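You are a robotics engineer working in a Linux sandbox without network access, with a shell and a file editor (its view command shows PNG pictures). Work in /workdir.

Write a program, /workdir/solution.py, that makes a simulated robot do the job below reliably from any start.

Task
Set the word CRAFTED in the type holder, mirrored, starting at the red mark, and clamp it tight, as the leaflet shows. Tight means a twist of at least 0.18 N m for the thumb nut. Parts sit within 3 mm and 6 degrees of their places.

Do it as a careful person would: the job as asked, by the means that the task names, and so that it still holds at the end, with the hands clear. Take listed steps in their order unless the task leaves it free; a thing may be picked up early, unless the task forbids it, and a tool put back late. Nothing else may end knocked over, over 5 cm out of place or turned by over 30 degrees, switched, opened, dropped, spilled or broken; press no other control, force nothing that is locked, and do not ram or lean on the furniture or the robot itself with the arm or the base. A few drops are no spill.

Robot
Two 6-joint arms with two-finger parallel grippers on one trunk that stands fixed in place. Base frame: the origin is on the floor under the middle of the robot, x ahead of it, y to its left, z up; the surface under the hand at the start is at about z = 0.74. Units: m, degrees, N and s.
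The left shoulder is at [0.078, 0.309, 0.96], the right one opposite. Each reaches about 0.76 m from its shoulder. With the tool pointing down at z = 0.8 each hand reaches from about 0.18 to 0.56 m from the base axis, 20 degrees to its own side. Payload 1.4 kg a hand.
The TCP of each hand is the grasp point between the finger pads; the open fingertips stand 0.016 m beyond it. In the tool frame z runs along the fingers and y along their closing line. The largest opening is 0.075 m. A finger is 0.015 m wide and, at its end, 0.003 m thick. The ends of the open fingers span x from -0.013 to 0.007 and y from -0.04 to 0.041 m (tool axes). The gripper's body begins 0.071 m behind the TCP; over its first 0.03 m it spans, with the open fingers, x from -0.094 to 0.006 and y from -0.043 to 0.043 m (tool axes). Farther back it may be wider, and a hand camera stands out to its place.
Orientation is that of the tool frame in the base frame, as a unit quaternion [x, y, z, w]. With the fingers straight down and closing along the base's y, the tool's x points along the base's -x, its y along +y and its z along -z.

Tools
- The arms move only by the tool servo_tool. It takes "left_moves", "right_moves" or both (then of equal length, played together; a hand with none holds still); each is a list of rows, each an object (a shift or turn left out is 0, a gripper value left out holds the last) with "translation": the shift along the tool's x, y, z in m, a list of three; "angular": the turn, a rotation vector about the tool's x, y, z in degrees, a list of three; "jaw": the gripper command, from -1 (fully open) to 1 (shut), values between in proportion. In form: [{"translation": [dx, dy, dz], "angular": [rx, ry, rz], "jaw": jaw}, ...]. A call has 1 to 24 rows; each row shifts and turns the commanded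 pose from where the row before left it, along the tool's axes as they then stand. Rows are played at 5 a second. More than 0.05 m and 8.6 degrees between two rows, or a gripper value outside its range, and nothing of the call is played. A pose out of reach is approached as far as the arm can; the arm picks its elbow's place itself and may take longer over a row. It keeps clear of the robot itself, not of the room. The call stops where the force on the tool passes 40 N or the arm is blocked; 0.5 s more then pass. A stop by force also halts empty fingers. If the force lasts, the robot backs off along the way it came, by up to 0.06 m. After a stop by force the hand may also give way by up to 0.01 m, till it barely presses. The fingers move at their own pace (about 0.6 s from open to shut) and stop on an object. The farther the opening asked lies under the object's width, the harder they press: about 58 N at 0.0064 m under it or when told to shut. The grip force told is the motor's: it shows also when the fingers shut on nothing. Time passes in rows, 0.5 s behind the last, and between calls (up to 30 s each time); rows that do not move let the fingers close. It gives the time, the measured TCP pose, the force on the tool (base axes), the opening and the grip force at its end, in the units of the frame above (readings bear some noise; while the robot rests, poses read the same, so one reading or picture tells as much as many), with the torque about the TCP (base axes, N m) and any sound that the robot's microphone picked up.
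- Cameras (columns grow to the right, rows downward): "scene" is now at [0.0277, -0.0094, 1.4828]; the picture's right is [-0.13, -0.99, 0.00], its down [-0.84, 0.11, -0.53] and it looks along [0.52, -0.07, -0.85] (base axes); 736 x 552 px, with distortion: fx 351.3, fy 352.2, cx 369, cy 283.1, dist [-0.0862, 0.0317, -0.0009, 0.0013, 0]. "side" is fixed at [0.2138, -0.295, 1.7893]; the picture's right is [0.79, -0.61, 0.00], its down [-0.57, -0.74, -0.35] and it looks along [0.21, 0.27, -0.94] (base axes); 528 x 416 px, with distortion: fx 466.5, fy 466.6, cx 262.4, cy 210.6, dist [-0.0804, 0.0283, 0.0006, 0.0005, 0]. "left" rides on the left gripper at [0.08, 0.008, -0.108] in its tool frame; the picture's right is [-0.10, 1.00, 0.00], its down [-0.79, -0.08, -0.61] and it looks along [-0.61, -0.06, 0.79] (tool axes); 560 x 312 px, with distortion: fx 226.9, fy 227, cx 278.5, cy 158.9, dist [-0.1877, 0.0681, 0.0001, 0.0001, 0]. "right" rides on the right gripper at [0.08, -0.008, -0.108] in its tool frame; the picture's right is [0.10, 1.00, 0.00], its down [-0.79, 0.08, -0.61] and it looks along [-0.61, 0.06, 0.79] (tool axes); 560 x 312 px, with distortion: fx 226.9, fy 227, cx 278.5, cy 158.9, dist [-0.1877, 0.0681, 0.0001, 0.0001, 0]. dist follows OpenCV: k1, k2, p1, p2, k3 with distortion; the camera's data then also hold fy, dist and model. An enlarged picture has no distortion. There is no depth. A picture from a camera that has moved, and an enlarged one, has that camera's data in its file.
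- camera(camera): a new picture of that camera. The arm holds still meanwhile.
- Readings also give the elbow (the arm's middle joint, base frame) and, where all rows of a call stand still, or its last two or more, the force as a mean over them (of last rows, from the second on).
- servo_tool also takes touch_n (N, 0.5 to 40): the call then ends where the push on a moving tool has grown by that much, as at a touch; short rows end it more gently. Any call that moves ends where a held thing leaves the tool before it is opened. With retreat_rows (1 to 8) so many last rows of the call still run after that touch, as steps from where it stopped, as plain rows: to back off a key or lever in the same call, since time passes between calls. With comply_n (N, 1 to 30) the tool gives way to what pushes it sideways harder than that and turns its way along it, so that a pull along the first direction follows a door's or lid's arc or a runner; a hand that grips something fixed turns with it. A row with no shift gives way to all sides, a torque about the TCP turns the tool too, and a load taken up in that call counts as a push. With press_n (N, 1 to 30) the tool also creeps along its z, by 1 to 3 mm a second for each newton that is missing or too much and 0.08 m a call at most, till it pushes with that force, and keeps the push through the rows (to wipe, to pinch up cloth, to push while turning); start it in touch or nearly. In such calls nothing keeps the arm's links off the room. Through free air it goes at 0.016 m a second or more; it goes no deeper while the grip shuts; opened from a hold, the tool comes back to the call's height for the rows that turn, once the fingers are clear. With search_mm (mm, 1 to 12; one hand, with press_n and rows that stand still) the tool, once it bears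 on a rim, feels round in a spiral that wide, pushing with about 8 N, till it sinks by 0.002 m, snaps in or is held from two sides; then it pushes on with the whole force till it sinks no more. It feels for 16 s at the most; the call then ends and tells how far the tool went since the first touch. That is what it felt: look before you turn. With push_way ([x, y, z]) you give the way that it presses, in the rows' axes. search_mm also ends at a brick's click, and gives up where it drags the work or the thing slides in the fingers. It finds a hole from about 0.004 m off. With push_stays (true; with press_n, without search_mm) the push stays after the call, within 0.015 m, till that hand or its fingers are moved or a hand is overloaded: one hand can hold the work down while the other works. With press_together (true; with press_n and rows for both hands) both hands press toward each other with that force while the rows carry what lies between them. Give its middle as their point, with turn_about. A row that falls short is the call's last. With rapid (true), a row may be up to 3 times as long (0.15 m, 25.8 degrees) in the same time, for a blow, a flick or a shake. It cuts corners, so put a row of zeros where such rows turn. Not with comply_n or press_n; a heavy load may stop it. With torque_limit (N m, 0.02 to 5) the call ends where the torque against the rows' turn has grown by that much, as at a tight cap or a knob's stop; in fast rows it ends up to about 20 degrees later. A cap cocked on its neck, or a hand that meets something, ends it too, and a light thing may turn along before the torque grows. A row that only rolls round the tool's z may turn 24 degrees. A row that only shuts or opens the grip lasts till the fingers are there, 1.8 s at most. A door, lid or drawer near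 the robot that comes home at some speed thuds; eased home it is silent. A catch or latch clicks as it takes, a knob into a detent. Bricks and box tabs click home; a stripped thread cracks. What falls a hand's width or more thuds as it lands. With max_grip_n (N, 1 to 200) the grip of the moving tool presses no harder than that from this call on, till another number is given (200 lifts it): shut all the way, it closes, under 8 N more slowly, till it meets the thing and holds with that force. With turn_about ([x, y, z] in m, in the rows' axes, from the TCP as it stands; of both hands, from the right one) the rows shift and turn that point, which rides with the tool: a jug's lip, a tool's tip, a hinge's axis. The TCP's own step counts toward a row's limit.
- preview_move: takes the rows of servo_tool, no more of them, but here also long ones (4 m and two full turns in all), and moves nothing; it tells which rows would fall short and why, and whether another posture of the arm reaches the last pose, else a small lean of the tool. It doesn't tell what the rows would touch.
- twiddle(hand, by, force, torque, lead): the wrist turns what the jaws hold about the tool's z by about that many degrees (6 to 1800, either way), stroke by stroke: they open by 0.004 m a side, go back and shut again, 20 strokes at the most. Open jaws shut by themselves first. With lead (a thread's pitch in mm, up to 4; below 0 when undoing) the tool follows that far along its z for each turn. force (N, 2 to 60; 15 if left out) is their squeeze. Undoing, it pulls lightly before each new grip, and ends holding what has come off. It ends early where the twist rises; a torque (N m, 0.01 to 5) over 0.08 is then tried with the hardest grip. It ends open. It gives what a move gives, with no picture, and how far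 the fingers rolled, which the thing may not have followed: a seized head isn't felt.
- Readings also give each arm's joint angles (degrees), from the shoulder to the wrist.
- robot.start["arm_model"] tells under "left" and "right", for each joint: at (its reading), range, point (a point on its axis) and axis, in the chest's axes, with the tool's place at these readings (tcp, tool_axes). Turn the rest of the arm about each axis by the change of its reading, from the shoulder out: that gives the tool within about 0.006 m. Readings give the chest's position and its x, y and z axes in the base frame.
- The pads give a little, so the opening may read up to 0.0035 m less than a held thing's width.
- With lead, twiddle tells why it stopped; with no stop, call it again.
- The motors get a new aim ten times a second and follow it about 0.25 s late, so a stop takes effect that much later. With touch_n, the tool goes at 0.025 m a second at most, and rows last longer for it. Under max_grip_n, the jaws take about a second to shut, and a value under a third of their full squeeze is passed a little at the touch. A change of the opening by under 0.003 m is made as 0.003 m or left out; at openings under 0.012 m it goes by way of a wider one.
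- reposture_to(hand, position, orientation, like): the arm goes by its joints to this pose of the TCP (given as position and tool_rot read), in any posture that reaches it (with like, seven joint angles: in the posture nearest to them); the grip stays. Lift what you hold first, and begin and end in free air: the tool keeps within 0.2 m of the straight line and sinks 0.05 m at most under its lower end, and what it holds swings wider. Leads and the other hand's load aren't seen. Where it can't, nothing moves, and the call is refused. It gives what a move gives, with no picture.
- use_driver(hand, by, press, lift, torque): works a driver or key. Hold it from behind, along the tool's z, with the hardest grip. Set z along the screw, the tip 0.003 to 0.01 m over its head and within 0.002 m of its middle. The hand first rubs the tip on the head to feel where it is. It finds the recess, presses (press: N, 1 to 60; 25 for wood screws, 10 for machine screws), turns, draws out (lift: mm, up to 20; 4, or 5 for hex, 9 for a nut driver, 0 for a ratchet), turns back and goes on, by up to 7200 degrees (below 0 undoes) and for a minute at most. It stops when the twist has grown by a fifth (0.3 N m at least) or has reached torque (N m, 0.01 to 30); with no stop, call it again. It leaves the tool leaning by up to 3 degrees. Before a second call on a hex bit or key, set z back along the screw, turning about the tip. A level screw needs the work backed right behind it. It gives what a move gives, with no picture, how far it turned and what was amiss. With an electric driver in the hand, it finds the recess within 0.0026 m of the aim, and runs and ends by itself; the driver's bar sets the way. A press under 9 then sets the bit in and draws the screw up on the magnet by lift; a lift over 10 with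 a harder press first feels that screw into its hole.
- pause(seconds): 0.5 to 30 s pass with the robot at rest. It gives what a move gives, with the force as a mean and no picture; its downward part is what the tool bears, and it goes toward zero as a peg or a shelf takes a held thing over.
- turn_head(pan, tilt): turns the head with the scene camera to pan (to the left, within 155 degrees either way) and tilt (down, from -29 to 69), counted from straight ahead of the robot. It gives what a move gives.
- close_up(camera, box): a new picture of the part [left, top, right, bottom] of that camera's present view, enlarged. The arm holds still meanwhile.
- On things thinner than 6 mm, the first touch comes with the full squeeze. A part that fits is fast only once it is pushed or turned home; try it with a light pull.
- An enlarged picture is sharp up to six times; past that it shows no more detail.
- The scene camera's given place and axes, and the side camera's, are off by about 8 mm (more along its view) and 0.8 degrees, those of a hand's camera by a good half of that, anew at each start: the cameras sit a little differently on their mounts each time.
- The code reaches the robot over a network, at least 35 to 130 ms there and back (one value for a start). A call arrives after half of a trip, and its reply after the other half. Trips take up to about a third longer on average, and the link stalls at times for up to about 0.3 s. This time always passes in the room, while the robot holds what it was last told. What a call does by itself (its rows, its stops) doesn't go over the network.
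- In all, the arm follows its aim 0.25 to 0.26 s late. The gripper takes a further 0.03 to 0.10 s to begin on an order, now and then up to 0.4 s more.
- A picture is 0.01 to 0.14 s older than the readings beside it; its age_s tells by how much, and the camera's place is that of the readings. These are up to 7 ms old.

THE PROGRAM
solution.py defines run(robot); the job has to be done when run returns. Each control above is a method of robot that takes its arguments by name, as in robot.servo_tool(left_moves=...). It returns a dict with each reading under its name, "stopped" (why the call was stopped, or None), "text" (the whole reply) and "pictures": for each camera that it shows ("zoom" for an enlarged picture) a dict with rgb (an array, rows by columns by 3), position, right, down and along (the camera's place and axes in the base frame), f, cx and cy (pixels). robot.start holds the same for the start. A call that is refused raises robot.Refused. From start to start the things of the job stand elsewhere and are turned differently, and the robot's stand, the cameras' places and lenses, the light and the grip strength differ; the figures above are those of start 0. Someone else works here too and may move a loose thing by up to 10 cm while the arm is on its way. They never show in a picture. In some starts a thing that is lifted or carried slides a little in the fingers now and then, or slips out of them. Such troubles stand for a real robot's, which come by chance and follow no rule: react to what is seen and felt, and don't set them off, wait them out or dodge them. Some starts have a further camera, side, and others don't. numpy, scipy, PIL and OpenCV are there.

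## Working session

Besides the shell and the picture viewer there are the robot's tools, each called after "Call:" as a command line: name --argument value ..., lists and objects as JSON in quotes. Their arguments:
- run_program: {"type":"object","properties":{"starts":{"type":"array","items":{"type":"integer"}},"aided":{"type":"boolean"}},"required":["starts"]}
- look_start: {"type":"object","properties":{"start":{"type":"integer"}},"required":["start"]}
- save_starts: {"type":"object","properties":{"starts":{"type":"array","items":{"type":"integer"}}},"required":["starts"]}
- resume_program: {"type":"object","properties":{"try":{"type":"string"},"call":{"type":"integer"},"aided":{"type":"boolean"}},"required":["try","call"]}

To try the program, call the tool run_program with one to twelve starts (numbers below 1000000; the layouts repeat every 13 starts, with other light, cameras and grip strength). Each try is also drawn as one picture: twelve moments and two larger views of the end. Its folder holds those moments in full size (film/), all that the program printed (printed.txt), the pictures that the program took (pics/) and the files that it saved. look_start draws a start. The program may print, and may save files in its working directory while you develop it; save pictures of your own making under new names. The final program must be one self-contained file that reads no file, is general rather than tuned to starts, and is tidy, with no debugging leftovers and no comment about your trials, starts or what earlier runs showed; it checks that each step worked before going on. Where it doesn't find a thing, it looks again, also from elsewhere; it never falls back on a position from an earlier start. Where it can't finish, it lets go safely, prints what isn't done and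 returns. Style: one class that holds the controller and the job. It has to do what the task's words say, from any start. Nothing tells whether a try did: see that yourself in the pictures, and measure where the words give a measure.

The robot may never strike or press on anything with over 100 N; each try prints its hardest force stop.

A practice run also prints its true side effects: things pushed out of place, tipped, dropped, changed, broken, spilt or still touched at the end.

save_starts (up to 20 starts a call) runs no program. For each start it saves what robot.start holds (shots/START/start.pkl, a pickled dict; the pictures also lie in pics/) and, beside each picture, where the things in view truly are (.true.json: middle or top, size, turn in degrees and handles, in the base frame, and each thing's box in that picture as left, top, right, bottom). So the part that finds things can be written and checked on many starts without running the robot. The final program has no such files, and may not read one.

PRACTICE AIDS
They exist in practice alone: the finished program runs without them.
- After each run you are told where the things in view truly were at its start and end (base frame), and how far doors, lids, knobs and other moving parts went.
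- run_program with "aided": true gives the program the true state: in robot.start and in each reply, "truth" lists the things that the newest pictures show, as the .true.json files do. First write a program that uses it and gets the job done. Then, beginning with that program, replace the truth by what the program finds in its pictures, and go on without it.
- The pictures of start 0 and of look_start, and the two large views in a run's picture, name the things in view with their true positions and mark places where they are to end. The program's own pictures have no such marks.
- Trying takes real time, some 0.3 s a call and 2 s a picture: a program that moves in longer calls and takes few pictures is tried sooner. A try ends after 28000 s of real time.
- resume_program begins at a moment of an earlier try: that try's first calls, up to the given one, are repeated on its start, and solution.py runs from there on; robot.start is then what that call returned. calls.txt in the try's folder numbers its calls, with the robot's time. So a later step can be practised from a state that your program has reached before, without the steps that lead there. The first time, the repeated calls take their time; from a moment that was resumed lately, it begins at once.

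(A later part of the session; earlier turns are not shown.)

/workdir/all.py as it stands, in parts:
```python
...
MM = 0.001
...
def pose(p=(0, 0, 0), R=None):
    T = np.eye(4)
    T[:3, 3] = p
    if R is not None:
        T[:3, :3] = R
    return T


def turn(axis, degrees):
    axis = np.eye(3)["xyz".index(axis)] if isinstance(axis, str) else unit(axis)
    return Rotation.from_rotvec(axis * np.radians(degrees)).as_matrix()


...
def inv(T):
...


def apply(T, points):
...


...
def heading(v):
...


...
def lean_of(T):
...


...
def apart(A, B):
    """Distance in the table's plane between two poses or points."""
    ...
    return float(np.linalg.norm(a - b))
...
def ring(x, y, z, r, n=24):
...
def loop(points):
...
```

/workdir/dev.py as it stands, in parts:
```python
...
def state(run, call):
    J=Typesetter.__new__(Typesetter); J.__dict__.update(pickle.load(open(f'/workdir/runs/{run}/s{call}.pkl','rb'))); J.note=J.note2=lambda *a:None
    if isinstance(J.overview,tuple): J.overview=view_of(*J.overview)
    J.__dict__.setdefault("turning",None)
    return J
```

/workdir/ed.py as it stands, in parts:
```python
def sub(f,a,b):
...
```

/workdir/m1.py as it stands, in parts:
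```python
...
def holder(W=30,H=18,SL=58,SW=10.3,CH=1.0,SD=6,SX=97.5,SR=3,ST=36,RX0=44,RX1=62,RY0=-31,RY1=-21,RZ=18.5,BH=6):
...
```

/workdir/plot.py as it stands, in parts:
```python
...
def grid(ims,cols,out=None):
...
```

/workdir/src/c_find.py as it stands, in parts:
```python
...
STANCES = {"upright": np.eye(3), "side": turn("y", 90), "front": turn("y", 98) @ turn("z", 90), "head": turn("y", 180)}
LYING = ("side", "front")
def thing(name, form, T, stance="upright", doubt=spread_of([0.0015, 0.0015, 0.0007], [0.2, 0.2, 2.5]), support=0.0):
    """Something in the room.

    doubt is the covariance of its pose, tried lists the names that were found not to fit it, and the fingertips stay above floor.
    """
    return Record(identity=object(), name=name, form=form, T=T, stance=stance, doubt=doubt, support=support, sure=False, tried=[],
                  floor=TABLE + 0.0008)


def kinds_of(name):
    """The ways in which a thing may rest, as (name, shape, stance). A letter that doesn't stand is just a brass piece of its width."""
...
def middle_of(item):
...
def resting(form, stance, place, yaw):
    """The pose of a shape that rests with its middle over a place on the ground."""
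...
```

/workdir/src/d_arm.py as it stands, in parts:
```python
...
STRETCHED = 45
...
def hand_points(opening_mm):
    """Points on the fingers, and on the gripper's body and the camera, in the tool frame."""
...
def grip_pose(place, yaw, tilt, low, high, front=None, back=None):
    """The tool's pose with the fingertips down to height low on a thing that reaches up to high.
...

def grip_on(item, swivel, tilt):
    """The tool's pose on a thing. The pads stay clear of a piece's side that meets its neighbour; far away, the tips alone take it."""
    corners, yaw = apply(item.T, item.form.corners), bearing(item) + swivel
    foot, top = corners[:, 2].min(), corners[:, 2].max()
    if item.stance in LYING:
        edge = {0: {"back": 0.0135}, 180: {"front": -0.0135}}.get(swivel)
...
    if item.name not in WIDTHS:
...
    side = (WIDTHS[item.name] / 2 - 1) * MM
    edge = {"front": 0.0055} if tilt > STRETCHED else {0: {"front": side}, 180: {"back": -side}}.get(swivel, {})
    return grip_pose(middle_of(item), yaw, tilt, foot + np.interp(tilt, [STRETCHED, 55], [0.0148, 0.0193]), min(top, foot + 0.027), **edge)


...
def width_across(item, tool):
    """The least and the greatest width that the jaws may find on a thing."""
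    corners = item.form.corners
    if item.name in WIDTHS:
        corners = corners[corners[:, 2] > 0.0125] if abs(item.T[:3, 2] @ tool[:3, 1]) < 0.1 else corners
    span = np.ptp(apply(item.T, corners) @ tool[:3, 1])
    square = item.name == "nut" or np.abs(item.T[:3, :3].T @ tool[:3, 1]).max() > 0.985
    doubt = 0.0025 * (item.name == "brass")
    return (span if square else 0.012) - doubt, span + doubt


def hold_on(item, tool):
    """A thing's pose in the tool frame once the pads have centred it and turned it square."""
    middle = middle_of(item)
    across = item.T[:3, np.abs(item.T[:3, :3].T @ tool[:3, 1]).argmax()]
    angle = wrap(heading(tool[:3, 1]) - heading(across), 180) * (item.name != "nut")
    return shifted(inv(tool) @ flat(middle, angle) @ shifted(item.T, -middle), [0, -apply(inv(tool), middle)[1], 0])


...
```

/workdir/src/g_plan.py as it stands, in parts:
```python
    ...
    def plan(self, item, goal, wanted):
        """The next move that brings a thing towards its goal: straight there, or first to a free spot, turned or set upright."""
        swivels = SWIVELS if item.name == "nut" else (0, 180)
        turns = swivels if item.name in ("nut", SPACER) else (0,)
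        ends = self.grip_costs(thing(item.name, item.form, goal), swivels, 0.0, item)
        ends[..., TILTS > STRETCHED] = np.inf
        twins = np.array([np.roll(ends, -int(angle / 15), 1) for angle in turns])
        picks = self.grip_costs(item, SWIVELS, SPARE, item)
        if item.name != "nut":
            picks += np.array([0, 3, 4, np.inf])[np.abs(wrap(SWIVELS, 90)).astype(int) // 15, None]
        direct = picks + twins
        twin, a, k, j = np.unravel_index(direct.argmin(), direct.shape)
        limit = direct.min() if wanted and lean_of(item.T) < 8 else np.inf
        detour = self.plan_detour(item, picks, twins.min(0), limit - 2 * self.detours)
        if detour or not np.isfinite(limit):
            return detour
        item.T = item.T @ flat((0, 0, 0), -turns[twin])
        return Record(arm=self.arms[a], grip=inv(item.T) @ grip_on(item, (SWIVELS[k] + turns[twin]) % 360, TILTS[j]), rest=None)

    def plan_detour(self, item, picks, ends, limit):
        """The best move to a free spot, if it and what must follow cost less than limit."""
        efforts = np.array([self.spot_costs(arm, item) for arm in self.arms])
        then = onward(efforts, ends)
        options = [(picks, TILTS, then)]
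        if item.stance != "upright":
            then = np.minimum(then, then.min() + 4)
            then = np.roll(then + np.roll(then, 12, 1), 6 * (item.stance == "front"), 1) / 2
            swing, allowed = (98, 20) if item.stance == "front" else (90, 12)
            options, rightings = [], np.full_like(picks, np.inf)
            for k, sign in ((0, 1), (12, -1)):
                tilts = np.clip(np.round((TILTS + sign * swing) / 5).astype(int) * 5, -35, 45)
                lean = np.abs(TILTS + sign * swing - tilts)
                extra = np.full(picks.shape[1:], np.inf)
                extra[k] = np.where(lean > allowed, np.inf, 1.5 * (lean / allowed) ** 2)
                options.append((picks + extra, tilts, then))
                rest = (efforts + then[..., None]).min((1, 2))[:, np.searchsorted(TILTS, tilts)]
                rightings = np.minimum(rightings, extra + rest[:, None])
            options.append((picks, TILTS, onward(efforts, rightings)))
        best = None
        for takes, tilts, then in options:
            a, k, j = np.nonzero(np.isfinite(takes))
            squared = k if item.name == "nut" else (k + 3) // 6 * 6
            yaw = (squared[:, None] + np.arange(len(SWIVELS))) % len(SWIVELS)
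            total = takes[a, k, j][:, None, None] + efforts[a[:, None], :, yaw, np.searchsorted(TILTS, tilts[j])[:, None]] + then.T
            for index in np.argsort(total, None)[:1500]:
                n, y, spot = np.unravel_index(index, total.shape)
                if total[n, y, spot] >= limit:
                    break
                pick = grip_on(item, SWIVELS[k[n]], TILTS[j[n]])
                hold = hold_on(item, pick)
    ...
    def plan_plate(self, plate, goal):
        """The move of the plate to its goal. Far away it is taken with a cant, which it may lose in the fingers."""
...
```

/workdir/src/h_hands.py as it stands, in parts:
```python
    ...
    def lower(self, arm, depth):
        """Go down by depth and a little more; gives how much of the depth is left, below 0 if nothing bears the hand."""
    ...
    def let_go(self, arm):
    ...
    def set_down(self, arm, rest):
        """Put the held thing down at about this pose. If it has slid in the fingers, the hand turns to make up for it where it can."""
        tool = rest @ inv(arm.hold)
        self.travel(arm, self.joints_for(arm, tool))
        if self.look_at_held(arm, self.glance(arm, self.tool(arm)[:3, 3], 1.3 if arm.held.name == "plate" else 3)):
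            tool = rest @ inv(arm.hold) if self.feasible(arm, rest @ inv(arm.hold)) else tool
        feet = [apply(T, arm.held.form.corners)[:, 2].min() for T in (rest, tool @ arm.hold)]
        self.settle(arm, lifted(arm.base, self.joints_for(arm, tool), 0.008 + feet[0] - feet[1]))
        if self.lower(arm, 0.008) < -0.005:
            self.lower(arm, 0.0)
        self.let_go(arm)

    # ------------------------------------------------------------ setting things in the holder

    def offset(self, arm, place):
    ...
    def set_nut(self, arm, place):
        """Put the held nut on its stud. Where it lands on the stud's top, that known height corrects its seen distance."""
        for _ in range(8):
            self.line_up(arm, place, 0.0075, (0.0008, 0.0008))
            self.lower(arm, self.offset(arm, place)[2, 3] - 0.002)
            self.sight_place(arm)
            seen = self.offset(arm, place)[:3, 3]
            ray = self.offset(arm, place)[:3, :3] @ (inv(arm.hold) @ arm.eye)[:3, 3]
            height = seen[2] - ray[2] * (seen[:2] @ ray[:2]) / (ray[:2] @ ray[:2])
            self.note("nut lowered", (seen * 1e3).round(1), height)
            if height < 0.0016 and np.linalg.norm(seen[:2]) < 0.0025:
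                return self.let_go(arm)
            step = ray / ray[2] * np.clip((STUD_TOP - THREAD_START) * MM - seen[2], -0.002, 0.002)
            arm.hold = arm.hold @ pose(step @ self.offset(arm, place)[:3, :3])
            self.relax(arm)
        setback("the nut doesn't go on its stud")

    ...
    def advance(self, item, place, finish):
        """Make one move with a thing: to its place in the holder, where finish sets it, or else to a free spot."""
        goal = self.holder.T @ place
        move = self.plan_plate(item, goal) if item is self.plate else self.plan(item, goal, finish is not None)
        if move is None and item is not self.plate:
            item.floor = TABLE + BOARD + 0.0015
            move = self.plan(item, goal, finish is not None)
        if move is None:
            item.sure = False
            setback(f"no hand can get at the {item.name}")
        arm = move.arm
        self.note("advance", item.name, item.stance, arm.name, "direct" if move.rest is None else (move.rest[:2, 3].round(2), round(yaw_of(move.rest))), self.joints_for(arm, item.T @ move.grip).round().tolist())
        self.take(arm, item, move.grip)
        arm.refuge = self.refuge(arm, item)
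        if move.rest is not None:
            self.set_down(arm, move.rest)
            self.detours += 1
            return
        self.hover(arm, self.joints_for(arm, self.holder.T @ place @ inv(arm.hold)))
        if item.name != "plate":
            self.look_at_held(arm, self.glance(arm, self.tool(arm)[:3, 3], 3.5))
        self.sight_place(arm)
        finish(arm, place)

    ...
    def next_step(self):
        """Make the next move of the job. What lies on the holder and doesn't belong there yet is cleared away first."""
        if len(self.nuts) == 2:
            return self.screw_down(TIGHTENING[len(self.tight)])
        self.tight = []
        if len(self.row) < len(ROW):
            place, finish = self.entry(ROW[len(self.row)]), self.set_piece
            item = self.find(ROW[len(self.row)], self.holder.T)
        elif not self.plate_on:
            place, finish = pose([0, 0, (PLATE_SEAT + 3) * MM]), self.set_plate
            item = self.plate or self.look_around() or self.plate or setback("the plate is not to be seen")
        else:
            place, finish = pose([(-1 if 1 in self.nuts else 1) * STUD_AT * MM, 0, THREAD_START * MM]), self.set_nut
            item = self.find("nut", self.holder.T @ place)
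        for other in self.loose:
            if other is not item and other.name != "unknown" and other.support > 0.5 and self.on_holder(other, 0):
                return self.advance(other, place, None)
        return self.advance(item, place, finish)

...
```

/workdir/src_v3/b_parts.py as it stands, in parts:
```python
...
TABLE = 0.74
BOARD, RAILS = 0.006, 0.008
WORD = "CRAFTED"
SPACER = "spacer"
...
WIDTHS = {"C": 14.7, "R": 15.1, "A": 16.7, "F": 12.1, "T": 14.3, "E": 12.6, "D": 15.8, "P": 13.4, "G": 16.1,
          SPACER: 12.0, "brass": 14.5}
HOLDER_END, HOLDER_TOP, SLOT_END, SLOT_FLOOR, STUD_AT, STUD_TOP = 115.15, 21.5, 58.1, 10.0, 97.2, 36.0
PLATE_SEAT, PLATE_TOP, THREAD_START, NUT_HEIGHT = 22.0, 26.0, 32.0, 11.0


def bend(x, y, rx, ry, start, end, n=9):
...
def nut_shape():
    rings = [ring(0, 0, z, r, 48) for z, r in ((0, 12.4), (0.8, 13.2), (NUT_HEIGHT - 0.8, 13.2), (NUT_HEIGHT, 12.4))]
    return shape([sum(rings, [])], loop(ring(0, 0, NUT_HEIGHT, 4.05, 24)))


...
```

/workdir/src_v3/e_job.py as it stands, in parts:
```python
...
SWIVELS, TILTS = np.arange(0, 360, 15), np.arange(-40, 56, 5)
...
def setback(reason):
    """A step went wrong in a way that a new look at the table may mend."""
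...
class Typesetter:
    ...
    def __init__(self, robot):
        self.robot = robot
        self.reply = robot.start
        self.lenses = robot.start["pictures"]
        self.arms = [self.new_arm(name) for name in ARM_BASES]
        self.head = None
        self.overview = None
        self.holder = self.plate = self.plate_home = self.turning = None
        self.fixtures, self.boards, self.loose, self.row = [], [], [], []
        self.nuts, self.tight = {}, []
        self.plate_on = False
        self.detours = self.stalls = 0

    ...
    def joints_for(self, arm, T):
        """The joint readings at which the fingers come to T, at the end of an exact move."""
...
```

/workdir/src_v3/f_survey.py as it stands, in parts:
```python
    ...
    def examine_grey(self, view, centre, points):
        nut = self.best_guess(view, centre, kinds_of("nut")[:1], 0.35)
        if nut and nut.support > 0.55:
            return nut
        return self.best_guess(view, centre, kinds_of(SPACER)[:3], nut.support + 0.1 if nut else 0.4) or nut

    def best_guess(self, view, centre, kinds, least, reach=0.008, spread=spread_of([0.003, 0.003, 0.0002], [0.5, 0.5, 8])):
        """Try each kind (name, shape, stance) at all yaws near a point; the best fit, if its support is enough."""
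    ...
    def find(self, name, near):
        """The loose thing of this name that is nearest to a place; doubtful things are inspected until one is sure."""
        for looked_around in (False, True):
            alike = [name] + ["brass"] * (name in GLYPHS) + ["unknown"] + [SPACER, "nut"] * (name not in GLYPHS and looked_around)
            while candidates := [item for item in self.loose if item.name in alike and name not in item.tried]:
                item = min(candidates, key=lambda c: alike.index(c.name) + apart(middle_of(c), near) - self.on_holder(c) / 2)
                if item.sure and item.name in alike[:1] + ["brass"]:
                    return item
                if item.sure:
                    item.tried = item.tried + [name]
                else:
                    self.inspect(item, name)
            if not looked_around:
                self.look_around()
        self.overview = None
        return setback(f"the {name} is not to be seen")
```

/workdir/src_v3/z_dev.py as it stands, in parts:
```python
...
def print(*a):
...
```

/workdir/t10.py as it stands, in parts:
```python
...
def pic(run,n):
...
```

```bash
cd /workdir; grep -v "EXTRA close_up" runs/027_start22/log.txt | sed -n '/advance plate/,$p' | grep -v " row " | cut -c1-150 | head -70
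```

```text
[760 t1602] advance plate upright right direct [-2.0, 71.0, 43.0, 68.0, 35.0, -94.0]
[769 t1628] take plate [-0.2  0.4 -1.3]
[774 t1643] take plate [1.7 0.4 1.2]
[780 t1654] DROP plate 4 0.0005
Looking again, as the right arm dropped it.
[789 t1667] survey 6 [('unknown', 'u', 0.0)]
[789 t1667] advance plate upright right direct [29.0, 66.0, 49.0, 44.0, 28.0, -52.0]
[792 t1688] look r plate ok 0.55 332 item [ -3.   -0.3 -10.6   0.4  -2.3   0.3] tool [ 2.5  0.1  3.8  0.1 -0.1 -0.3]
[799 t1712] look r plate ok 0.56 301 item [-0.2 -1.8 -0.6 -0.1 -0.5 -0. ] tool [ 0.   1.1  0.3  0.  -0.   0. ]
[799 t1712] take plate [1.6 3.7 4.2]
[806 t1737] look r plate ok 0.53 303 item [-0.1 -0.1 -0.  -0.1  0.  -0.1] tool [ 0.  0.  0.  0. -0.  0.]
[806 t1737] take plate [1.  0.1 3.6]
[813 t1762] look r plate ok 0.52 304 item [ 0.1 -0.   0.2  0.  -0.   0. ] tool [-0.   0.  -0.1 -0.   0.  -0. ]
[813 t1762] take plate [0.2 0.2 3.1]
[820 t1787] look r plate ok 0.54 306 item [-0.2 -0.1 -0.1 -0.1 -0.7  0. ] tool [ 0.1  0.  -0.   0.   0.1 -0. ]
[820 t1787] take plate [1.8 0.4 4.7]
[827 t1812] look r plate ok 0.54 293 item [ 0.4  0.6 -0.3  0.1  4.   0.1] tool [-0.  -0.2  0.2 -0.  -0.3 -0. ]
[827 t1812] take plate [ 0.1 -0.2  2.7]
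[834 t1836] look r plate ok 0.58 312 item [-0.4 -0.5 -0.1 -0.  -4.1  0. ] tool [ 0.   0.2 -0.1  0.   0.3 -0. ]
[834 t1836] take plate [1.4 0.4 3.3]
Looking again, as the fingers don't get to the plate.
[839 t1843] survey 6 [('unknown', 'u', 0.0)]
[839 t1843] advance plate upright right direct [29.0, 66.0, 49.0, 44.0, 28.0, -52.0]
[844 t1871] look r plate ok 0.58 323 item [-2.3  0.4 -8.8  0.5 -2.1  0.2] tool [ 1.3 -0.2  2.8  0.1 -0.  -0.1]
[851 t1895] take plate [1.8 3.2 4.4]
[858 t1920] look r plate ok 0.55 305 item [ 0.4  0.3 -0.3  0.2  3.7  0.1] tool [-0.1 -0.1  0.3 -0.  -0.3 -0. ]
[858 t1920] take plate [0.  0.3 3.6]
[865 t1944] look r plate ok 0.57 312 item [-0.5  1.4 -1.2  0.4 -2.2 -0.2] tool [ 0.3 -0.8  0.2 -0.   0.2  0.1]
[865 t1944] take plate [ 2.8 -1.7  5.5]
[872 t1969] look r plate ok 0.57 308 item [ 0.4 -1.4  0.6 -0.4  2.4  0.2] tool [-0.2  0.8  0.   0.  -0.2 -0. ]
[872 t1969] take plate [0.6 2.4 3.6]
[879 t1994] look r plate ok 0.57 310 item [ 0.   0.2 -0.1  0.  -1.1  0.1] tool [-0.  -0.2 -0.1 -0.   0.1 -0.1]
[879 t1994] take plate [1.4 1.1 4. ]
[886 t2019] look r plate ok 0.58 312 item [-0.4 -0.9  0.3 -0.1 -1.7 -0.1] tool [ 0.1  0.4 -0.1  0.   0.1  0. ]
[886 t2019] take plate [0.8 1.1 3.1]
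Looking again, as the fingers don't get to the plate.
[891 t2026] survey 6 [('unknown', 'u', 0.0)]
[891 t2026] advance plate upright right direct [29.0, 66.0, 49.0, 44.0, 28.0, -53.0]
[895 t2051] look r plate ok 0.55 309 item [ 4.1 -4.9 -3.6 -0.9 -1.4 -0. ] tool [-2.1  2.7  1.   0.1  0.2  0.1]
[897 t2056] look r plate ok 0.49 275 item [ 0.6  0.1 -1.9  0.7 -0.3  0.2] tool [-0.2 -0.   0.5 -0.   0.  -0.1]
[897 t2056] take plate [-1.  -1.4  3.3]
[904 t2081] look r plate ok 0.48 261 item [ 0.1  1.  -1.3  0.3  0.5  0.2] tool [ 0.1 -0.5  0.3 -0.  -0.  -0.1]
[904 t2081] take plate [ 0.5 -1.3  4. ]
[911 t2106] look r plate ok 0.47 263 item [ 0.2  0.4 -0.2  0.   0.1 -0.1] tool [-0.1 -0.1  0.  -0.  -0.   0. ]
[911 t2106] take plate [ 1.2 -0.   3.7]
[918 t2130] look r plate ok 0.48 243 item [-2.4  4.5 -2.6  1.   4.8  2.4] tool [ 1.6 -2.4  1.  -0.1 -0.4 -0.8]
[918 t2130] take plate [ 2.4 -4.   6. ]
[925 t2155] take plate [ 4.5 -2.9  9.3]
Looking again, as the right arm doesn't reach that far.
[930 t2162] survey 6 [('unknown', 'u', 0.0)]
[930 t2162] advance plate upright right direct [29.0, 68.0, 48.0, 45.0, 29.0, -51.0]
[935 t2190] look r plate ok 0.55 394 item [ 4.6 -7.2  1.1 -1.5 -2.3  0.4] tool [-3.6  5.2 -0.6  0.2  0.4 -0.1]
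[942 t2213] look r plate ok 0.47 363 item [-0.4 -6.6  1.8  0.1  1.6 -0.2] tool [-0.1  3.7 -0.2  0.1 -0.2  0.2]
[942 t2213] take plate [-1.5  9.5 -4. ]
[949 t2236] look r plate ok 0.47 369 item [ 0.4  0.8 -0.6  1.2  6.2  0.2] tool [ 0.  -0.3  0.4 -0.  -0.5 -0.1]
[949 t2236] take plate [-4.3 -2.1 -2.2]
Looking again, as the right arm doesn't reach that far.
[954 t2243] survey 6 [('unknown', 'u', 0.0)]
[954 t2243] advance plate upright right direct [28.0, 68.0, 47.0, 46.0, 29.0, -53.0]
[957 t2263] look r plate ok 0.54 340 item [ 4.1 -1.1 -1.5 -0.5 -2.3  0.2] tool [-1.9  0.6  0.1  0.   0.3 -0. ]
[960 t2272] look r plate ok 0.49 276 item [ 0.2 -1.1 -1.   0.4  0.3  0.3] tool [-0.1  0.5  0.4  0.  -0.  -0.1]
[960 t2272] take plate [-1.2  0.2  2.5]
[967 t2295] look r plate ok 0.48 279 item [ 0.  -0.1 -0.2  0.1 -0.5 -0. ] tool [-0.   0.1  0.   0.   0.   0. ]
[967 t2295] take plate [ 0.1 -0.4  2. ]
[974 t2320] look r plate ok 0.5 294 item [-0.1 -0.3  0.2 -0.1  0.2  0.5] tool [ 0.1  0.  -0.   0.  -0.  -0.2]
[974 t2320] take plate [1.6 0.9 2.2]
[981 t2345] look r plate ok 0.48 273 item [ 0.1  0.3 -0.4  0.2  0.1 -0.3] tool [-0.1 -0.   0.1 -0.  -0.   0.1]
[981 t2345] take plate [ 0.  -0.4  2. ]
[988 t2370] look r plate ok 0.49 267 item [-2.5  5.3 -3.3  0.7  1.   2.3] tool [ 1.6 -2.7  0.9 -0.1 -0.1 -0.8]
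[988 t2370] take plate [ 2.4 -4.9  4.5]
```

```bash
cd /workdir; cat > /tmp/d3.py <<'E'
import sys; sys.path.insert(0,'/workdir')
from dev import *
for run,calls in (('027_start21',(606,627,637,661,705)),('027_start26',(790,812,849)),('027_start22',(760,789,930))):
    for c in calls:
        J=state(run,c)
        print(run,c,[{k:v for k,v in t.items() if k not in('box','size','name')} for t in J.truth if ('nut' in t['name'] if '22' not in run else 'plate' in t['name'])])
E
python3 /tmp/d3.py | cut -c1-420; ls runs/027_start21 | grep "v06[0-9]"| tr '\n' ' '; ls runs/027_start26 | grep "v08[0-4]\|v079"| tr '\n' ' '
```

```text
027_start21 606 [{'centre': [0.504, -0.258, 0.751], 'yaw': 95.0, 'tilt': 0, 'foot_top_z': [0.746, 0.757]}, {'centre': [0.365, -0.126, 0.745], 'yaw': -15.0, 'tilt': 0, 'foot_top_z': [0.74, 0.751]}]
027_start21 627 [{'centre': [0.504, -0.258, 0.751], 'yaw': 95.0, 'tilt': 0, 'foot_top_z': [0.746, 0.757]}, {'centre': [0.364, -0.126, 0.766], 'yaw': -15.0, 'tilt': 1, 'foot_top_z': [0.76, 0.772]}]
027_start21 637 [{'centre': [0.504, -0.258, 0.751], 'yaw': 95.0, 'tilt': 0, 'foot_top_z': [0.746, 0.757]}, {'centre': [0.364, -0.126, 0.766], 'yaw': -15.0, 'tilt': 1, 'foot_top_z': [0.76, 0.772]}]
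027_start21 661 [{'centre': [0.504, -0.258, 0.751], 'yaw': 95.0, 'tilt': 0, 'foot_top_z': [0.746, 0.757]}, {'centre': [0.53, -0.074, 0.771], 'yaw': 158.0, 'tilt': 180, 'foot_top_z': [0.766, 0.777]}]
027_start21 705 [{'centre': [0.543, 0.12, 0.777], 'yaw': 57.0, 'tilt': 0, 'foot_top_z': [0.772, 0.783]}, {'centre': [0.53, -0.074, 0.771], 'yaw': 158.0, 'tilt': 180, 'foot_top_z': [0.766, 0.777]}]
027_start26 790 [{'centre': [0.505, -0.33, 0.751], 'yaw': 90.0, 'tilt': 0, 'foot_top_z': [0.746, 0.757]}, {'centre': [0.384, -0.284, 0.745], 'yaw': -113.0, 'tilt': 0, 'foot_top_z': [0.74, 0.751]}]
027_start26 812 [{'centre': [0.505, -0.33, 0.751], 'yaw': 90.0, 'tilt': 0, 'foot_top_z': [0.746, 0.757]}, {'centre': [0.409, -0.288, 0.745], 'yaw': -81.0, 'tilt': 180, 'foot_top_z': [0.74, 0.751]}]
027_start26 849 [{'centre': [0.505, -0.33, 0.751], 'yaw': 90.0, 'tilt': 0, 'foot_top_z': [0.746, 0.757]}, {'centre': [0.492, -0.172, 0.771], 'yaw': -171.0, 'tilt': 180, 'foot_top_z': [0.766, 0.777]}]
027_start22 760 [{'centre': [0.576, -0.25, 0.756], 'yaw': -89.0, 'tilt': 0, 'foot_top_z': [0.754, 0.758]}]
027_start22 789 [{'centre': [0.572, -0.201, 0.756], 'yaw': -88.0, 'tilt': 4, 'foot_top_z': [0.746, 0.767]}]
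027_start22 930 [{'centre': [0.572, -0.201, 0.756], 'yaw': -88.0, 'tilt': 4, 'foot_top_z': [0.746, 0.766]}]
v0606_survey.jpg v0609_look_nut.jpg v0611_look_nut.jpg v0613_look_nut.jpg v0627_survey.jpg v0630_look_nut.jpg v0632_look_nut.jpg v0637_survey.jpg v0640_look_nut.jpg v0642_look_nut.jpg v0648_held_nut.jpg v0649_held_nut.jpg v0649_look_holder.jpg v0652_held_nut.jpg v0652_look_holder.jpg v0654_held_nut.jpg v0654_look_holder.jpg v0661_survey.jpg v0664_look_nut.jpg v0667_look_nut.jpg v0669_look_nut.jpg v0675_held_nut.jpg v0676_held_nut.jpg v0676_look_holder.jpg v0680_held_nut.jpg v0680_look_holder.jpg v0686_held_nut.jpg v0686_look_holder.jpg v0688_held_nut.jpg v0688_look_holder.jpg v0694_held_nut.jpg v0694_look_holder.jpg v0696_held_nut.jpg v0696_look_holder.jpg v0698_held_nut.jpg v0698_look_holder.jpg v0790_survey.jpg v0793_look_nut.jpg v0795_look_nut.jpg v0797_look_nut.jpg v0812_survey.jpg v0815_look_nut.jpg v0817_look_nut.jpg v0823_held_nut.jpg v0824_held_nut.jpg v0824_look_holder.jpg v0831_held_nut.jpg v0831_look_holder.jpg v0835_held_nut.jpg v0835_look_holder.jpg v0837_held_nut.jpg v0837_look_holder.jpg v0840_held_nut.jpg v0840_look_holder.jpg v0842_held_nut.jpg v0842_look_holder.jpg v0849_survey.jpg 
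```

```bash
cd /workdir; cat > /tmp/d4.py <<'E'
import sys; sys.path.insert(0,'/workdir')
from dev import *
from t10 import pic
ims=[]
for run,n in (('027_start21',611),('027_start21',642),('027_start26',797),('027_start26',817),('027_start21',675),('027_start21',648)):
    im=np.ascontiguousarray(pic(run,n)['rgb'][:,:,::-1]); cv2.putText(im,f'{run} {n}',(5,15),0,0.5,(255,0,255)); ims.append(im)
grid(ims,2,'/tmp/m.png')
E
python3 /tmp/d4.py;  python3 mont.py /tmp/m2.png 2 1.0 runs/027_start22/v0789_survey.jpg runs/027_start22/v0792_look_plate.jpg runs/027_start22/v0799_look_plate.jpg runs/027_start22/v0820_look_plate.jpg
```

```text
(no output)
```

View /tmp/m.png

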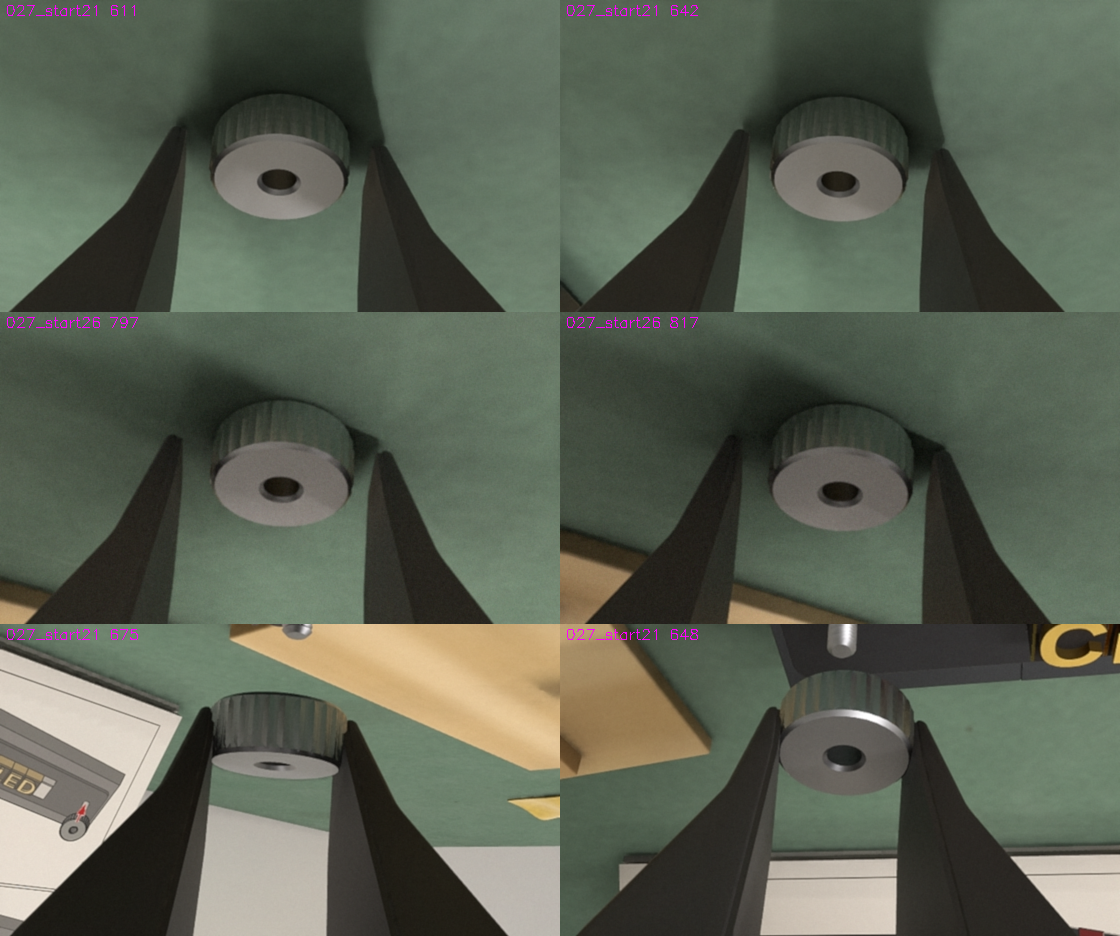

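View /tmp/m2.png

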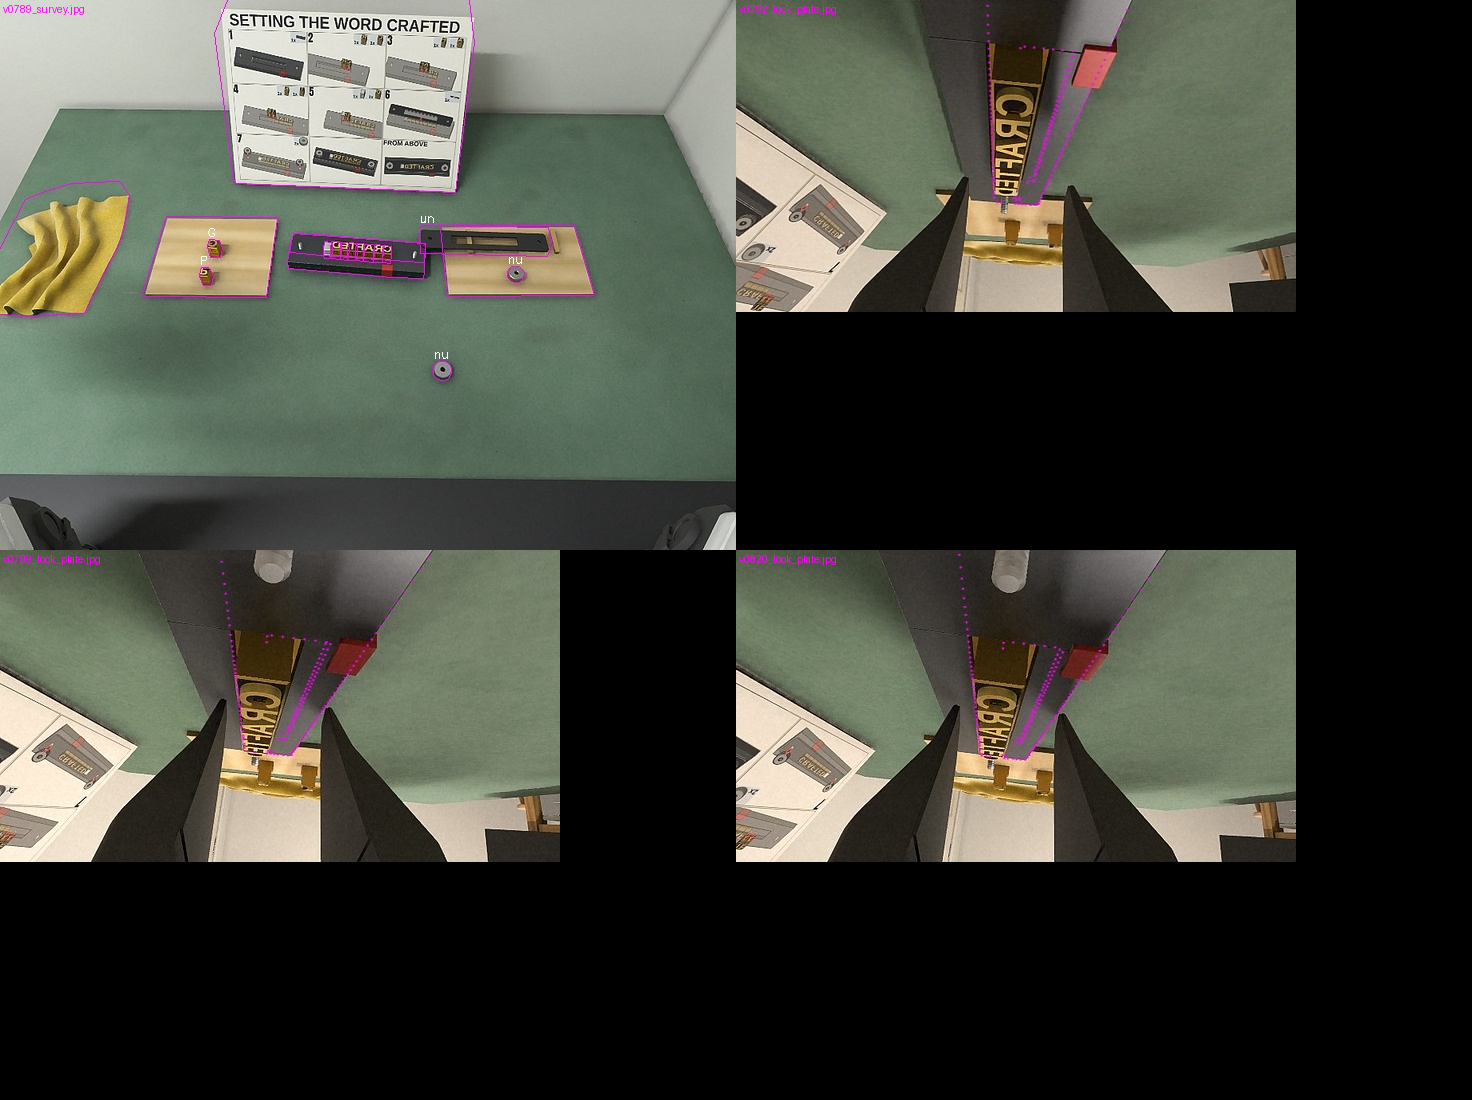

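```bash
cd /workdir; cat runs/02[567]*/log.txt | grep "nut lowered" | awk '{print $NF}' | sort -n | tr '\n' ' '; echo; for s in 22 24 25 28 29; do grep -v "EXTRA close_up" runs/027_start$s/log.txt | grep -B5 -A7 "STOP.*left the tool" | grep "advance\|STOP\|survey\|Looking" | grep -v "Looking.*left the tool"| cut -c1-125 | sed "s|^|$s |"; done
```

```text
-0.0064 -0.0059 -0.0008 -0.0006 -0.0006 -0.0005 -0.0004 -0.0004 -0.0003 -0.0003 -0.0003 -0.0003 -0.0003 -0.0003 -0.0003 -0.0002 -0.0002 -0.0002 -0.0002 -0.0002 -0.0002 -0.0002 -0.0002 -0.0002 -0.0002 -0.0001 -0.0001 -0.0001 -0.0001 -0.0001 -0.0 -0.0 -0.0 -0.0 0.0 0.0 0.0 0.0001 0.0001 0.0001 0.0001 0.0001 0.0002 0.0002 0.0004 0.0006 0.0029 0.0029 0.0033 0.0036 0.0037 0.0037 0.0039 0.004 0.004 0.0041 0.0042 0.0042 0.0042 0.0043 0.0049 0.005 0.005 0.0053 0.0057 0.0058 0.0058 0.006 
22 [15 t11] survey 14 [('brass', 'f', 0.66)]
22 [45 t76] advance C upright left (array([0.32, 0.12]), -120) [7.0, 58.0, 64.0, 42.0, 4.0, -11.0]
22 [58 t109] STOP servo_tool stopped in row 8 (left hand): the held thing left the tool; the commanded pose is now the measured 
22 [72 t118] survey 14 [('brass', 'f', 0.67)]
22 [72 t118] advance C upright left (array([0.38, 0.08]), 150) [-1.0, 47.0, 84.0, 36.0, 8.0, -25.0]
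22 [99 t172] survey 14 [('brass', 'f', 0.67)]
22 [488 t1016] survey 9 []
22 [488 t1016] advance E upright left direct [10.0, 29.0, 120.0, 33.0, -29.0, 97.0]
22 [499 t1041] STOP servo_tool stopped in row 5 (left hand): the held thing left the tool; the commanded pose is now the measure
22 [508 t1053] survey 9 [('brass', 's', 0.69)]
22 [511 t1062] advance brass side left (array([ 0.34, -0.01]), 136) [6.0, 30.0, 120.0, 23.0, -13.0, 64.0]
22 [533 t1106] survey 9 [('brass', 's', 0.73)]
22 [536 t1118] advance brass side left (array([ 0.35, -0.  ]), 43) [-31.0, 49.0, 95.0, 35.0, -49.0, 90.0]
24 [204 t402] survey 13 []
24 [204 t402] advance R upright left direct [-15.0, 45.0, 92.0, 16.0, 27.0, -40.0]
24 [218 t432] STOP servo_tool stopped in row 4 (left hand): the held thing left the tool; the commanded pose is now the measured
24 [226 t442] survey 13 []
24 [226 t442] advance R upright left direct [-16.0, 44.0, 95.0, 15.0, 27.0, -40.0]
24 Looking again, as the R isn't where it was.
24 [234 t456] survey 13 []
24 [234 t456] advance R upright left direct [-20.0, 53.0, 78.0, 25.0, 28.0, -44.0]
24 [461 t948] survey 8 []
24 [461 t948] advance D upright right direct [38.0, 31.0, 114.0, 30.0, -12.0, 83.0]
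24 [470 t971] STOP servo_tool stopped in row 24 (right hand): the held thing left the tool; the commanded pose is now the measur
24 [478 t981] survey 8 [('brass', 's', 0.87)]
24 [482 t994] advance brass side left (array([0.36, 0.05]), -160) [-54.0, 54.0, 75.0, 38.0, 11.0, -37.0]
24 [506 t1042] survey 8 [('brass', 's', 0.83)]
24 [509 t1053] advance brass side right (array([ 0.32, -0.12]), 120) [54.0, 33.0, 136.0, -42.0, -5.0, 3.0]
25 [257 t479] survey 12 [('nut', 'u', 0.42)]
25 [257 t479] advance A upright right direct [50.0, 48.0, 85.0, 47.0, 17.0, -81.0]
25 [266 t503] STOP servo_tool stopped in row 5 (right hand): the held thing left the tool; the commanded pose is now the measure
25 [279 t514] survey 12 [('brass', 'h', 0.44), ('brass', 'f', 0.43), ('nut', 'u', 0.43)]
25 [285 t540] advance brass front left (array([ 0.35, -0.03]), -30) [-21.0, 63.0, 75.0, 64.0, -29.0, -55.0]
25 [313 t594] survey 12 [('nut', 'u', 0.37)]
25 [313 t594] advance A upright right direct [40.0, 41.0, 97.0, 38.0, -12.0, 76.0]
28 [11 t11] survey 14 [('brass', 's', 0.66), ('F', 'u', 0.94)]
28 [41 t74] advance C upright left direct [9.0, 59.0, 64.0, 64.0, -23.0, 105.0]
28 [52 t101] STOP servo_tool stopped in row 15 (left hand): the held thing left the tool; the commanded pose is now the measured
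28 [62 t112] survey 14 [('brass', 's', 0.67), ('brass', 's', 0.93), ('F', 'u', 0.94)]
28 [65 t123] advance brass side right (array([0.36, 0.09]), -177) [23.0, 71.0, 46.0, 37.0, 11.0, -19.0]
29 [142 t270] survey 14 []
29 [142 t270] advance C upright right direct [16.0, 19.0, 135.0, 23.0, -14.0, 93.0]
29 [153 t295] STOP servo_tool stopped in row 18 (right hand): the held thing left the tool; the commanded pose is now the measur
29 [162 t304] survey 14 [('brass', 'f', 0.73)]
29 [165 t314] advance brass front right (array([0.35, 0.08]), 151) [9.0, 63.0, 80.0, 70.0, 21.0, 27.0]
29 [189 t366] survey 14 []
29 [189 t366] advance C upright right direct [54.0, 59.0, 63.0, 57.0, 15.0, -96.0]
29 [244 t481] survey 13 []
29 [244 t481] advance R upright right direct [52.0, 41.0, 96.0, 42.0, 12.0, -98.0]
29 [253 t501] STOP servo_tool stopped in row 4 (right hand): the held thing left the tool; the commanded pose is now the measure
29 [263 t516] survey 13 [('brass', 's', 0.8)]
29 [267 t528] advance brass side left (array([0.34, 0.13]), -126) [-44.0, 33.0, 115.0, 30.0, -27.0, 92.0]
29 [294 t586] survey 13 [('brass', 's', 0.86)]
29 [297 t597] advance brass side right (array([0.35, 0.  ]), -45) [44.0, 69.0, 52.0, 56.0, 51.0, -90.0]
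```

```bash
cd /workdir; cat > /tmp/e.py <<'E'
import sys; sys.path.insert(0,'/workdir')
from ed import sub
sub('b_parts.py','''loop(ring(0, 0, NUT_HEIGHT, 4.05, 24)))''','''loop(ring(0, 0, NUT_HEIGHT, 4.05, 24)) + loop(ring(0, 0, 0, 4.05, 24)))''')
sub('b_parts.py','''22.0, 26.0, 32.0, 11.0
''','''22.0, 26.0, 32.0, 11.0
NUT_OVER = pose([0, 0, NUT_HEIGHT * MM], turn("x", 180))
''')
sub('d_arm.py','''def grip_on(item, swivel, tilt):''','''def is_round(item):
    """Whether a thing can be gripped alike from every heading."""
    return item.name == "nut" and item.stance not in LYING


def grip_on(item, swivel, tilt):''')
sub('d_arm.py','''        edge = {0: {"back": 0.0135}, 180: {"front": -0.0135}}.get(swivel)
        return grip_pose(item.T[:3, 3] if edge else middle_of(item), yaw, tilt, max(foot + 0.0035, item.floor), top, **edge or {})
    if item.name not in WIDTHS:
        return grip_pose(middle_of(item), yaw, tilt, max(foot + (0.0025 if item.name == "nut" else -0.0025), item.floor), top)
''','''        free, low = (0.0025, 0.0064) if item.name == "nut" else (0.0135, 0.0035)
        edge = {0: {"back": free}, 180: {"front": -free}}.get(swivel)
        return grip_pose(item.T[:3, 3] if edge else middle_of(item), yaw, tilt, max(foot + low, item.floor), top, **edge or {})
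    if item.name not in WIDTHS:
        middle, (low, high) = middle_of(item), (-0.003, 0.0055) if item.name == "nut" else (-0.0045, 0.002)
        return grip_pose(middle, yaw, tilt, max(middle[2] + low, item.floor), max(middle[2], item.floor) + high)
''')
sub('d_arm.py','square = item.name == "nut" or np','square = is_round(item) or np')
sub('d_arm.py','180) * (item.name != "nut")','180) * (not is_round(item))')
sub('g_plan.py','''        if item.name != "nut":
            picks +=''','''        if not is_round(item):
            picks +=''')
sub('g_plan.py','squared = k if item.name == "nut" else','squared = k if is_round(item) else')
sub('g_plan.py','''            swing, allowed = (98, 20)''','''            if item.stance == "head":
                then = np.minimum(efforts[..., 0], np.roll(efforts[..., TILTS == STRETCHED][..., 0], 12, 2)).min(0)
            swing, allowed = (98, 20)''')
sub('g_plan.py','''                extra[k] = np.where(lean > allowed, np.inf, 1.5 * (lean / allowed) ** 2)
                options.append((picks + extra, tilts, then))
                rest = (efforts + then[..., None])''','''                extra[... if is_round(item) else k] = np.where(lean > allowed, np.inf, 1.5 * (lean / allowed) ** 2)
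                options.append((picks + extra, tilts, np.roll(then, k, 1)))
                rest = (efforts + options[-1][2][..., None])''')
sub('e_job.py','''        self.nuts, self.tight = {}, []''','''        self.nuts, self.tight, self.nut_rests = {}, [], []''')
sub('f_survey.py','''        return self.best_guess(view, centre, kinds_of(SPACER)[:3], nut.support''','''        kinds = kinds_of("nut")[1:] if self.plate_on else kinds_of(SPACER)[:3]
        return self.best_guess(view, centre, kinds, nut.support''')
sub('f_survey.py','''        return setback(f"the {name} is not to be seen")
''','''        return setback(f"the {name} is not to be seen")

    def find_nut(self, near):
        """A nut looks the same from both faces, so which is its top is told by how it was last put down there."""
        nut = self.find("nut", near)
        last = next((T for T in self.nut_rests if apart(T, nut.T) < (0.1 if nut.stance == "side" else 0.03)), nut.T)
        if last[:3, 2] @ nut.T[:3, 2] < -0.5:
            nut.T, nut.stance = nut.T @ NUT_OVER, nut.stance.replace("upright", "head")
        return nut
''')
sub('h_hands.py','''            item = self.find("nut", self.holder.T @ place)''','''            item = self.find_nut(self.holder.T @ place)''')
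sub('h_hands.py','''            self.lower(arm, 0.0)
        self.let_go(arm)
''','''            self.lower(arm, 0.0)
        if arm.held.name == "nut":
            self.nut_rests.insert(0, tool @ arm.hold)
        self.let_go(arm)
''')
sub('h_hands.py','''            if height < 0.0016 and np''','''            if height < -0.003:
                arm.hold, arm.refuge = arm.hold @ NUT_OVER, arm.refuge @ NUT_OVER
                setback("the nut slides over the thread, so it is upside down")
            if height < 0.0016 and np''')
sub('h_hands.py','''        goal = self.holder.T @ place
        move = self.plan_plate(item, goal) if item is self.plate else self.plan(item, goal, finish is not None)
        if move is None and item is not self.plate:
            item.floor = TABLE + BOARD + 0.0015
            move = self.plan(item, goal, finish is not None)
        if move is None:
            item.sure = False
''','''        goal = self.holder.T @ place
        for item.floor in (LOWEST, LOWEST + BOARD + 0.0005):
            if move := self.plan_plate(item, goal) if item is self.plate else self.plan(item, goal, finish is not None):
                break
        else:
            item.sure = False
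''')
sub('c_find.py','''tried=[],
                  floor=TABLE + 0.0008)''','''tried=[], floor=LOWEST)''')
sub('b_parts.py','''BOARD, RAILS = 0.006, 0.008
''','''BOARD, RAILS, LOWEST = 0.006, 0.008, TABLE + 0.0008
''')
E
python3 /tmp/e.py; sed -i 's/    J.__dict__.setdefault("turning",None)/    J.__dict__.setdefault("turning",None); J.__dict__.setdefault("nut_rests",[])/' dev.py
cat > /tmp/d5.py <<'E'
import sys; sys.path.insert(0,'/workdir')
from dev import *
for run,c in (('027_start21',637),('027_start26',812),('027_start21',606),('027_start26',849)):
    J=state(run,c)
    for nut in [i for i in J.loose if i.name=='nut']:
        nut.T=nut.T@NUT_OVER; nut.stance='head'; out=[]; J.detours=0
        for step in range(6):
            m=J.plan(nut,J.holder.T@pose([0.0972,0,0.032]),True)
            if m is None: out.append('NONE'); break
            T=nut.T@m.grip
            if m.rest is None: out.append('direct'); break
            T2=m.rest@inv(hold_on(nut,T)); f=lambda T:round(np.degrees(np.arcsin(-T[2,0])))
            tips=apply(T2,hand_points(26)[0])[:,2].min()-TABLE
            out.append(f"{nut.stance}>{m.arm.name[0]} t{f(T)}/{f(T2)} lean{lean_of(m.rest):.0f} at{m.rest[:2,3].round(2)} tips{tips*1e3:.1f} q{J.joints_for(m.arm,T).round().astype(int)}")
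            l=lean_of(m.rest); mid=apply(m.rest,[0,0,0.0055]); J.detours+=1
            nut.stance='upright' if l<45 else 'head' if l>135 else 'side'
            nut.T=resting(nut.form,STANCES[nut.stance],[*mid[:2],TABLE],heading(m.rest[:3,2]))
        print(run,c,*out,sep='\n   ')
E
python3 /tmp/d5.py
```

```text
027_start21
   637
   head>r t50/-35 lean95 at[ 0.38 -0.21] tips5.5 q[  3  37 129 -32   8 -10]
   side>l t50/-35 lean5 at[0.35 0.08] tips4.1 q[-53  59  79  -2 -27  27]
   direct
027_start21
   637
   head>r t50/-35 lean95 at[ 0.32 -0.09] tips5.5 q[ 37  40 124 -31   3  -6]
   side>l t50/-35 lean5 at[0.29 0.2 ] tips4.1 q[-53  37 127 -33 -16  15]
   direct
027_start26
   812
   head>r t50/-35 lean95 at[ 0.3  -0.12] tips5.5 q[-17  43 106  12  47 -67]
   side>r t15/15 lean90 at[ 0.38 -0.12] tips6.4 q[ 42  19 139   8   8 -32]
   side>l t50/-35 lean5 at[0.32 0.16] tips4.1 q[-43  55  81  25 -49  69]
   direct
027_start26
   812
   head>r t50/-35 lean95 at[ 0.3  -0.08] tips5.5 q[-16  35 123  17  50 -86]
   side>l t15/15 lean90 at[ 0.38 -0.12] tips6.4 q[-63  43  96  24  -8  27]
   side>l t50/-35 lean5 at[0.35 0.04] tips4.1 q[-55  42 117 -32  -5   3]
   direct
027_start21
   606
   head>l t50/-35 lean95 at[ 0.41 -0.  ] tips5.5 q[-47  49 100 -10 -31  33]
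   side>r t15/15 lean90 at[0.38 0.04] tips6.4 q[ 39  52  78  49  15 -83]
   side>r t50/-35 lean5 at[ 0.35 -0.2 ] tips4.1 q[ 32  54  84  41  50 -89]
   direct
027_start21
   606
   head>r t50/-35 lean95 at[0.41 0.04] tips5.5 q[ -4  39 118 -13  36 -39]
   side>l t15/15 lean90 at[0.38 0.03] tips6.4 q[-39  47  88  43 -13  82]
   side>l t50/-35 lean5 at[0.35 0.12] tips4.1 q[-31  33 134 -28 -31  32]
   direct
027_start26
   849
   head>r t50/-35 lean95 at[ 0.29 -0.16] tips5.5 q[-15  38 119 -11  40 -46]
   side>r t15/15 lean90 at[ 0.38 -0.21] tips6.4 q[ 37  17 141  19  14 -83]
   side>l t50/-35 lean5 at[0.38 0.12] tips4.1 q[-57  52  95 -19 -15  11]
   direct
```

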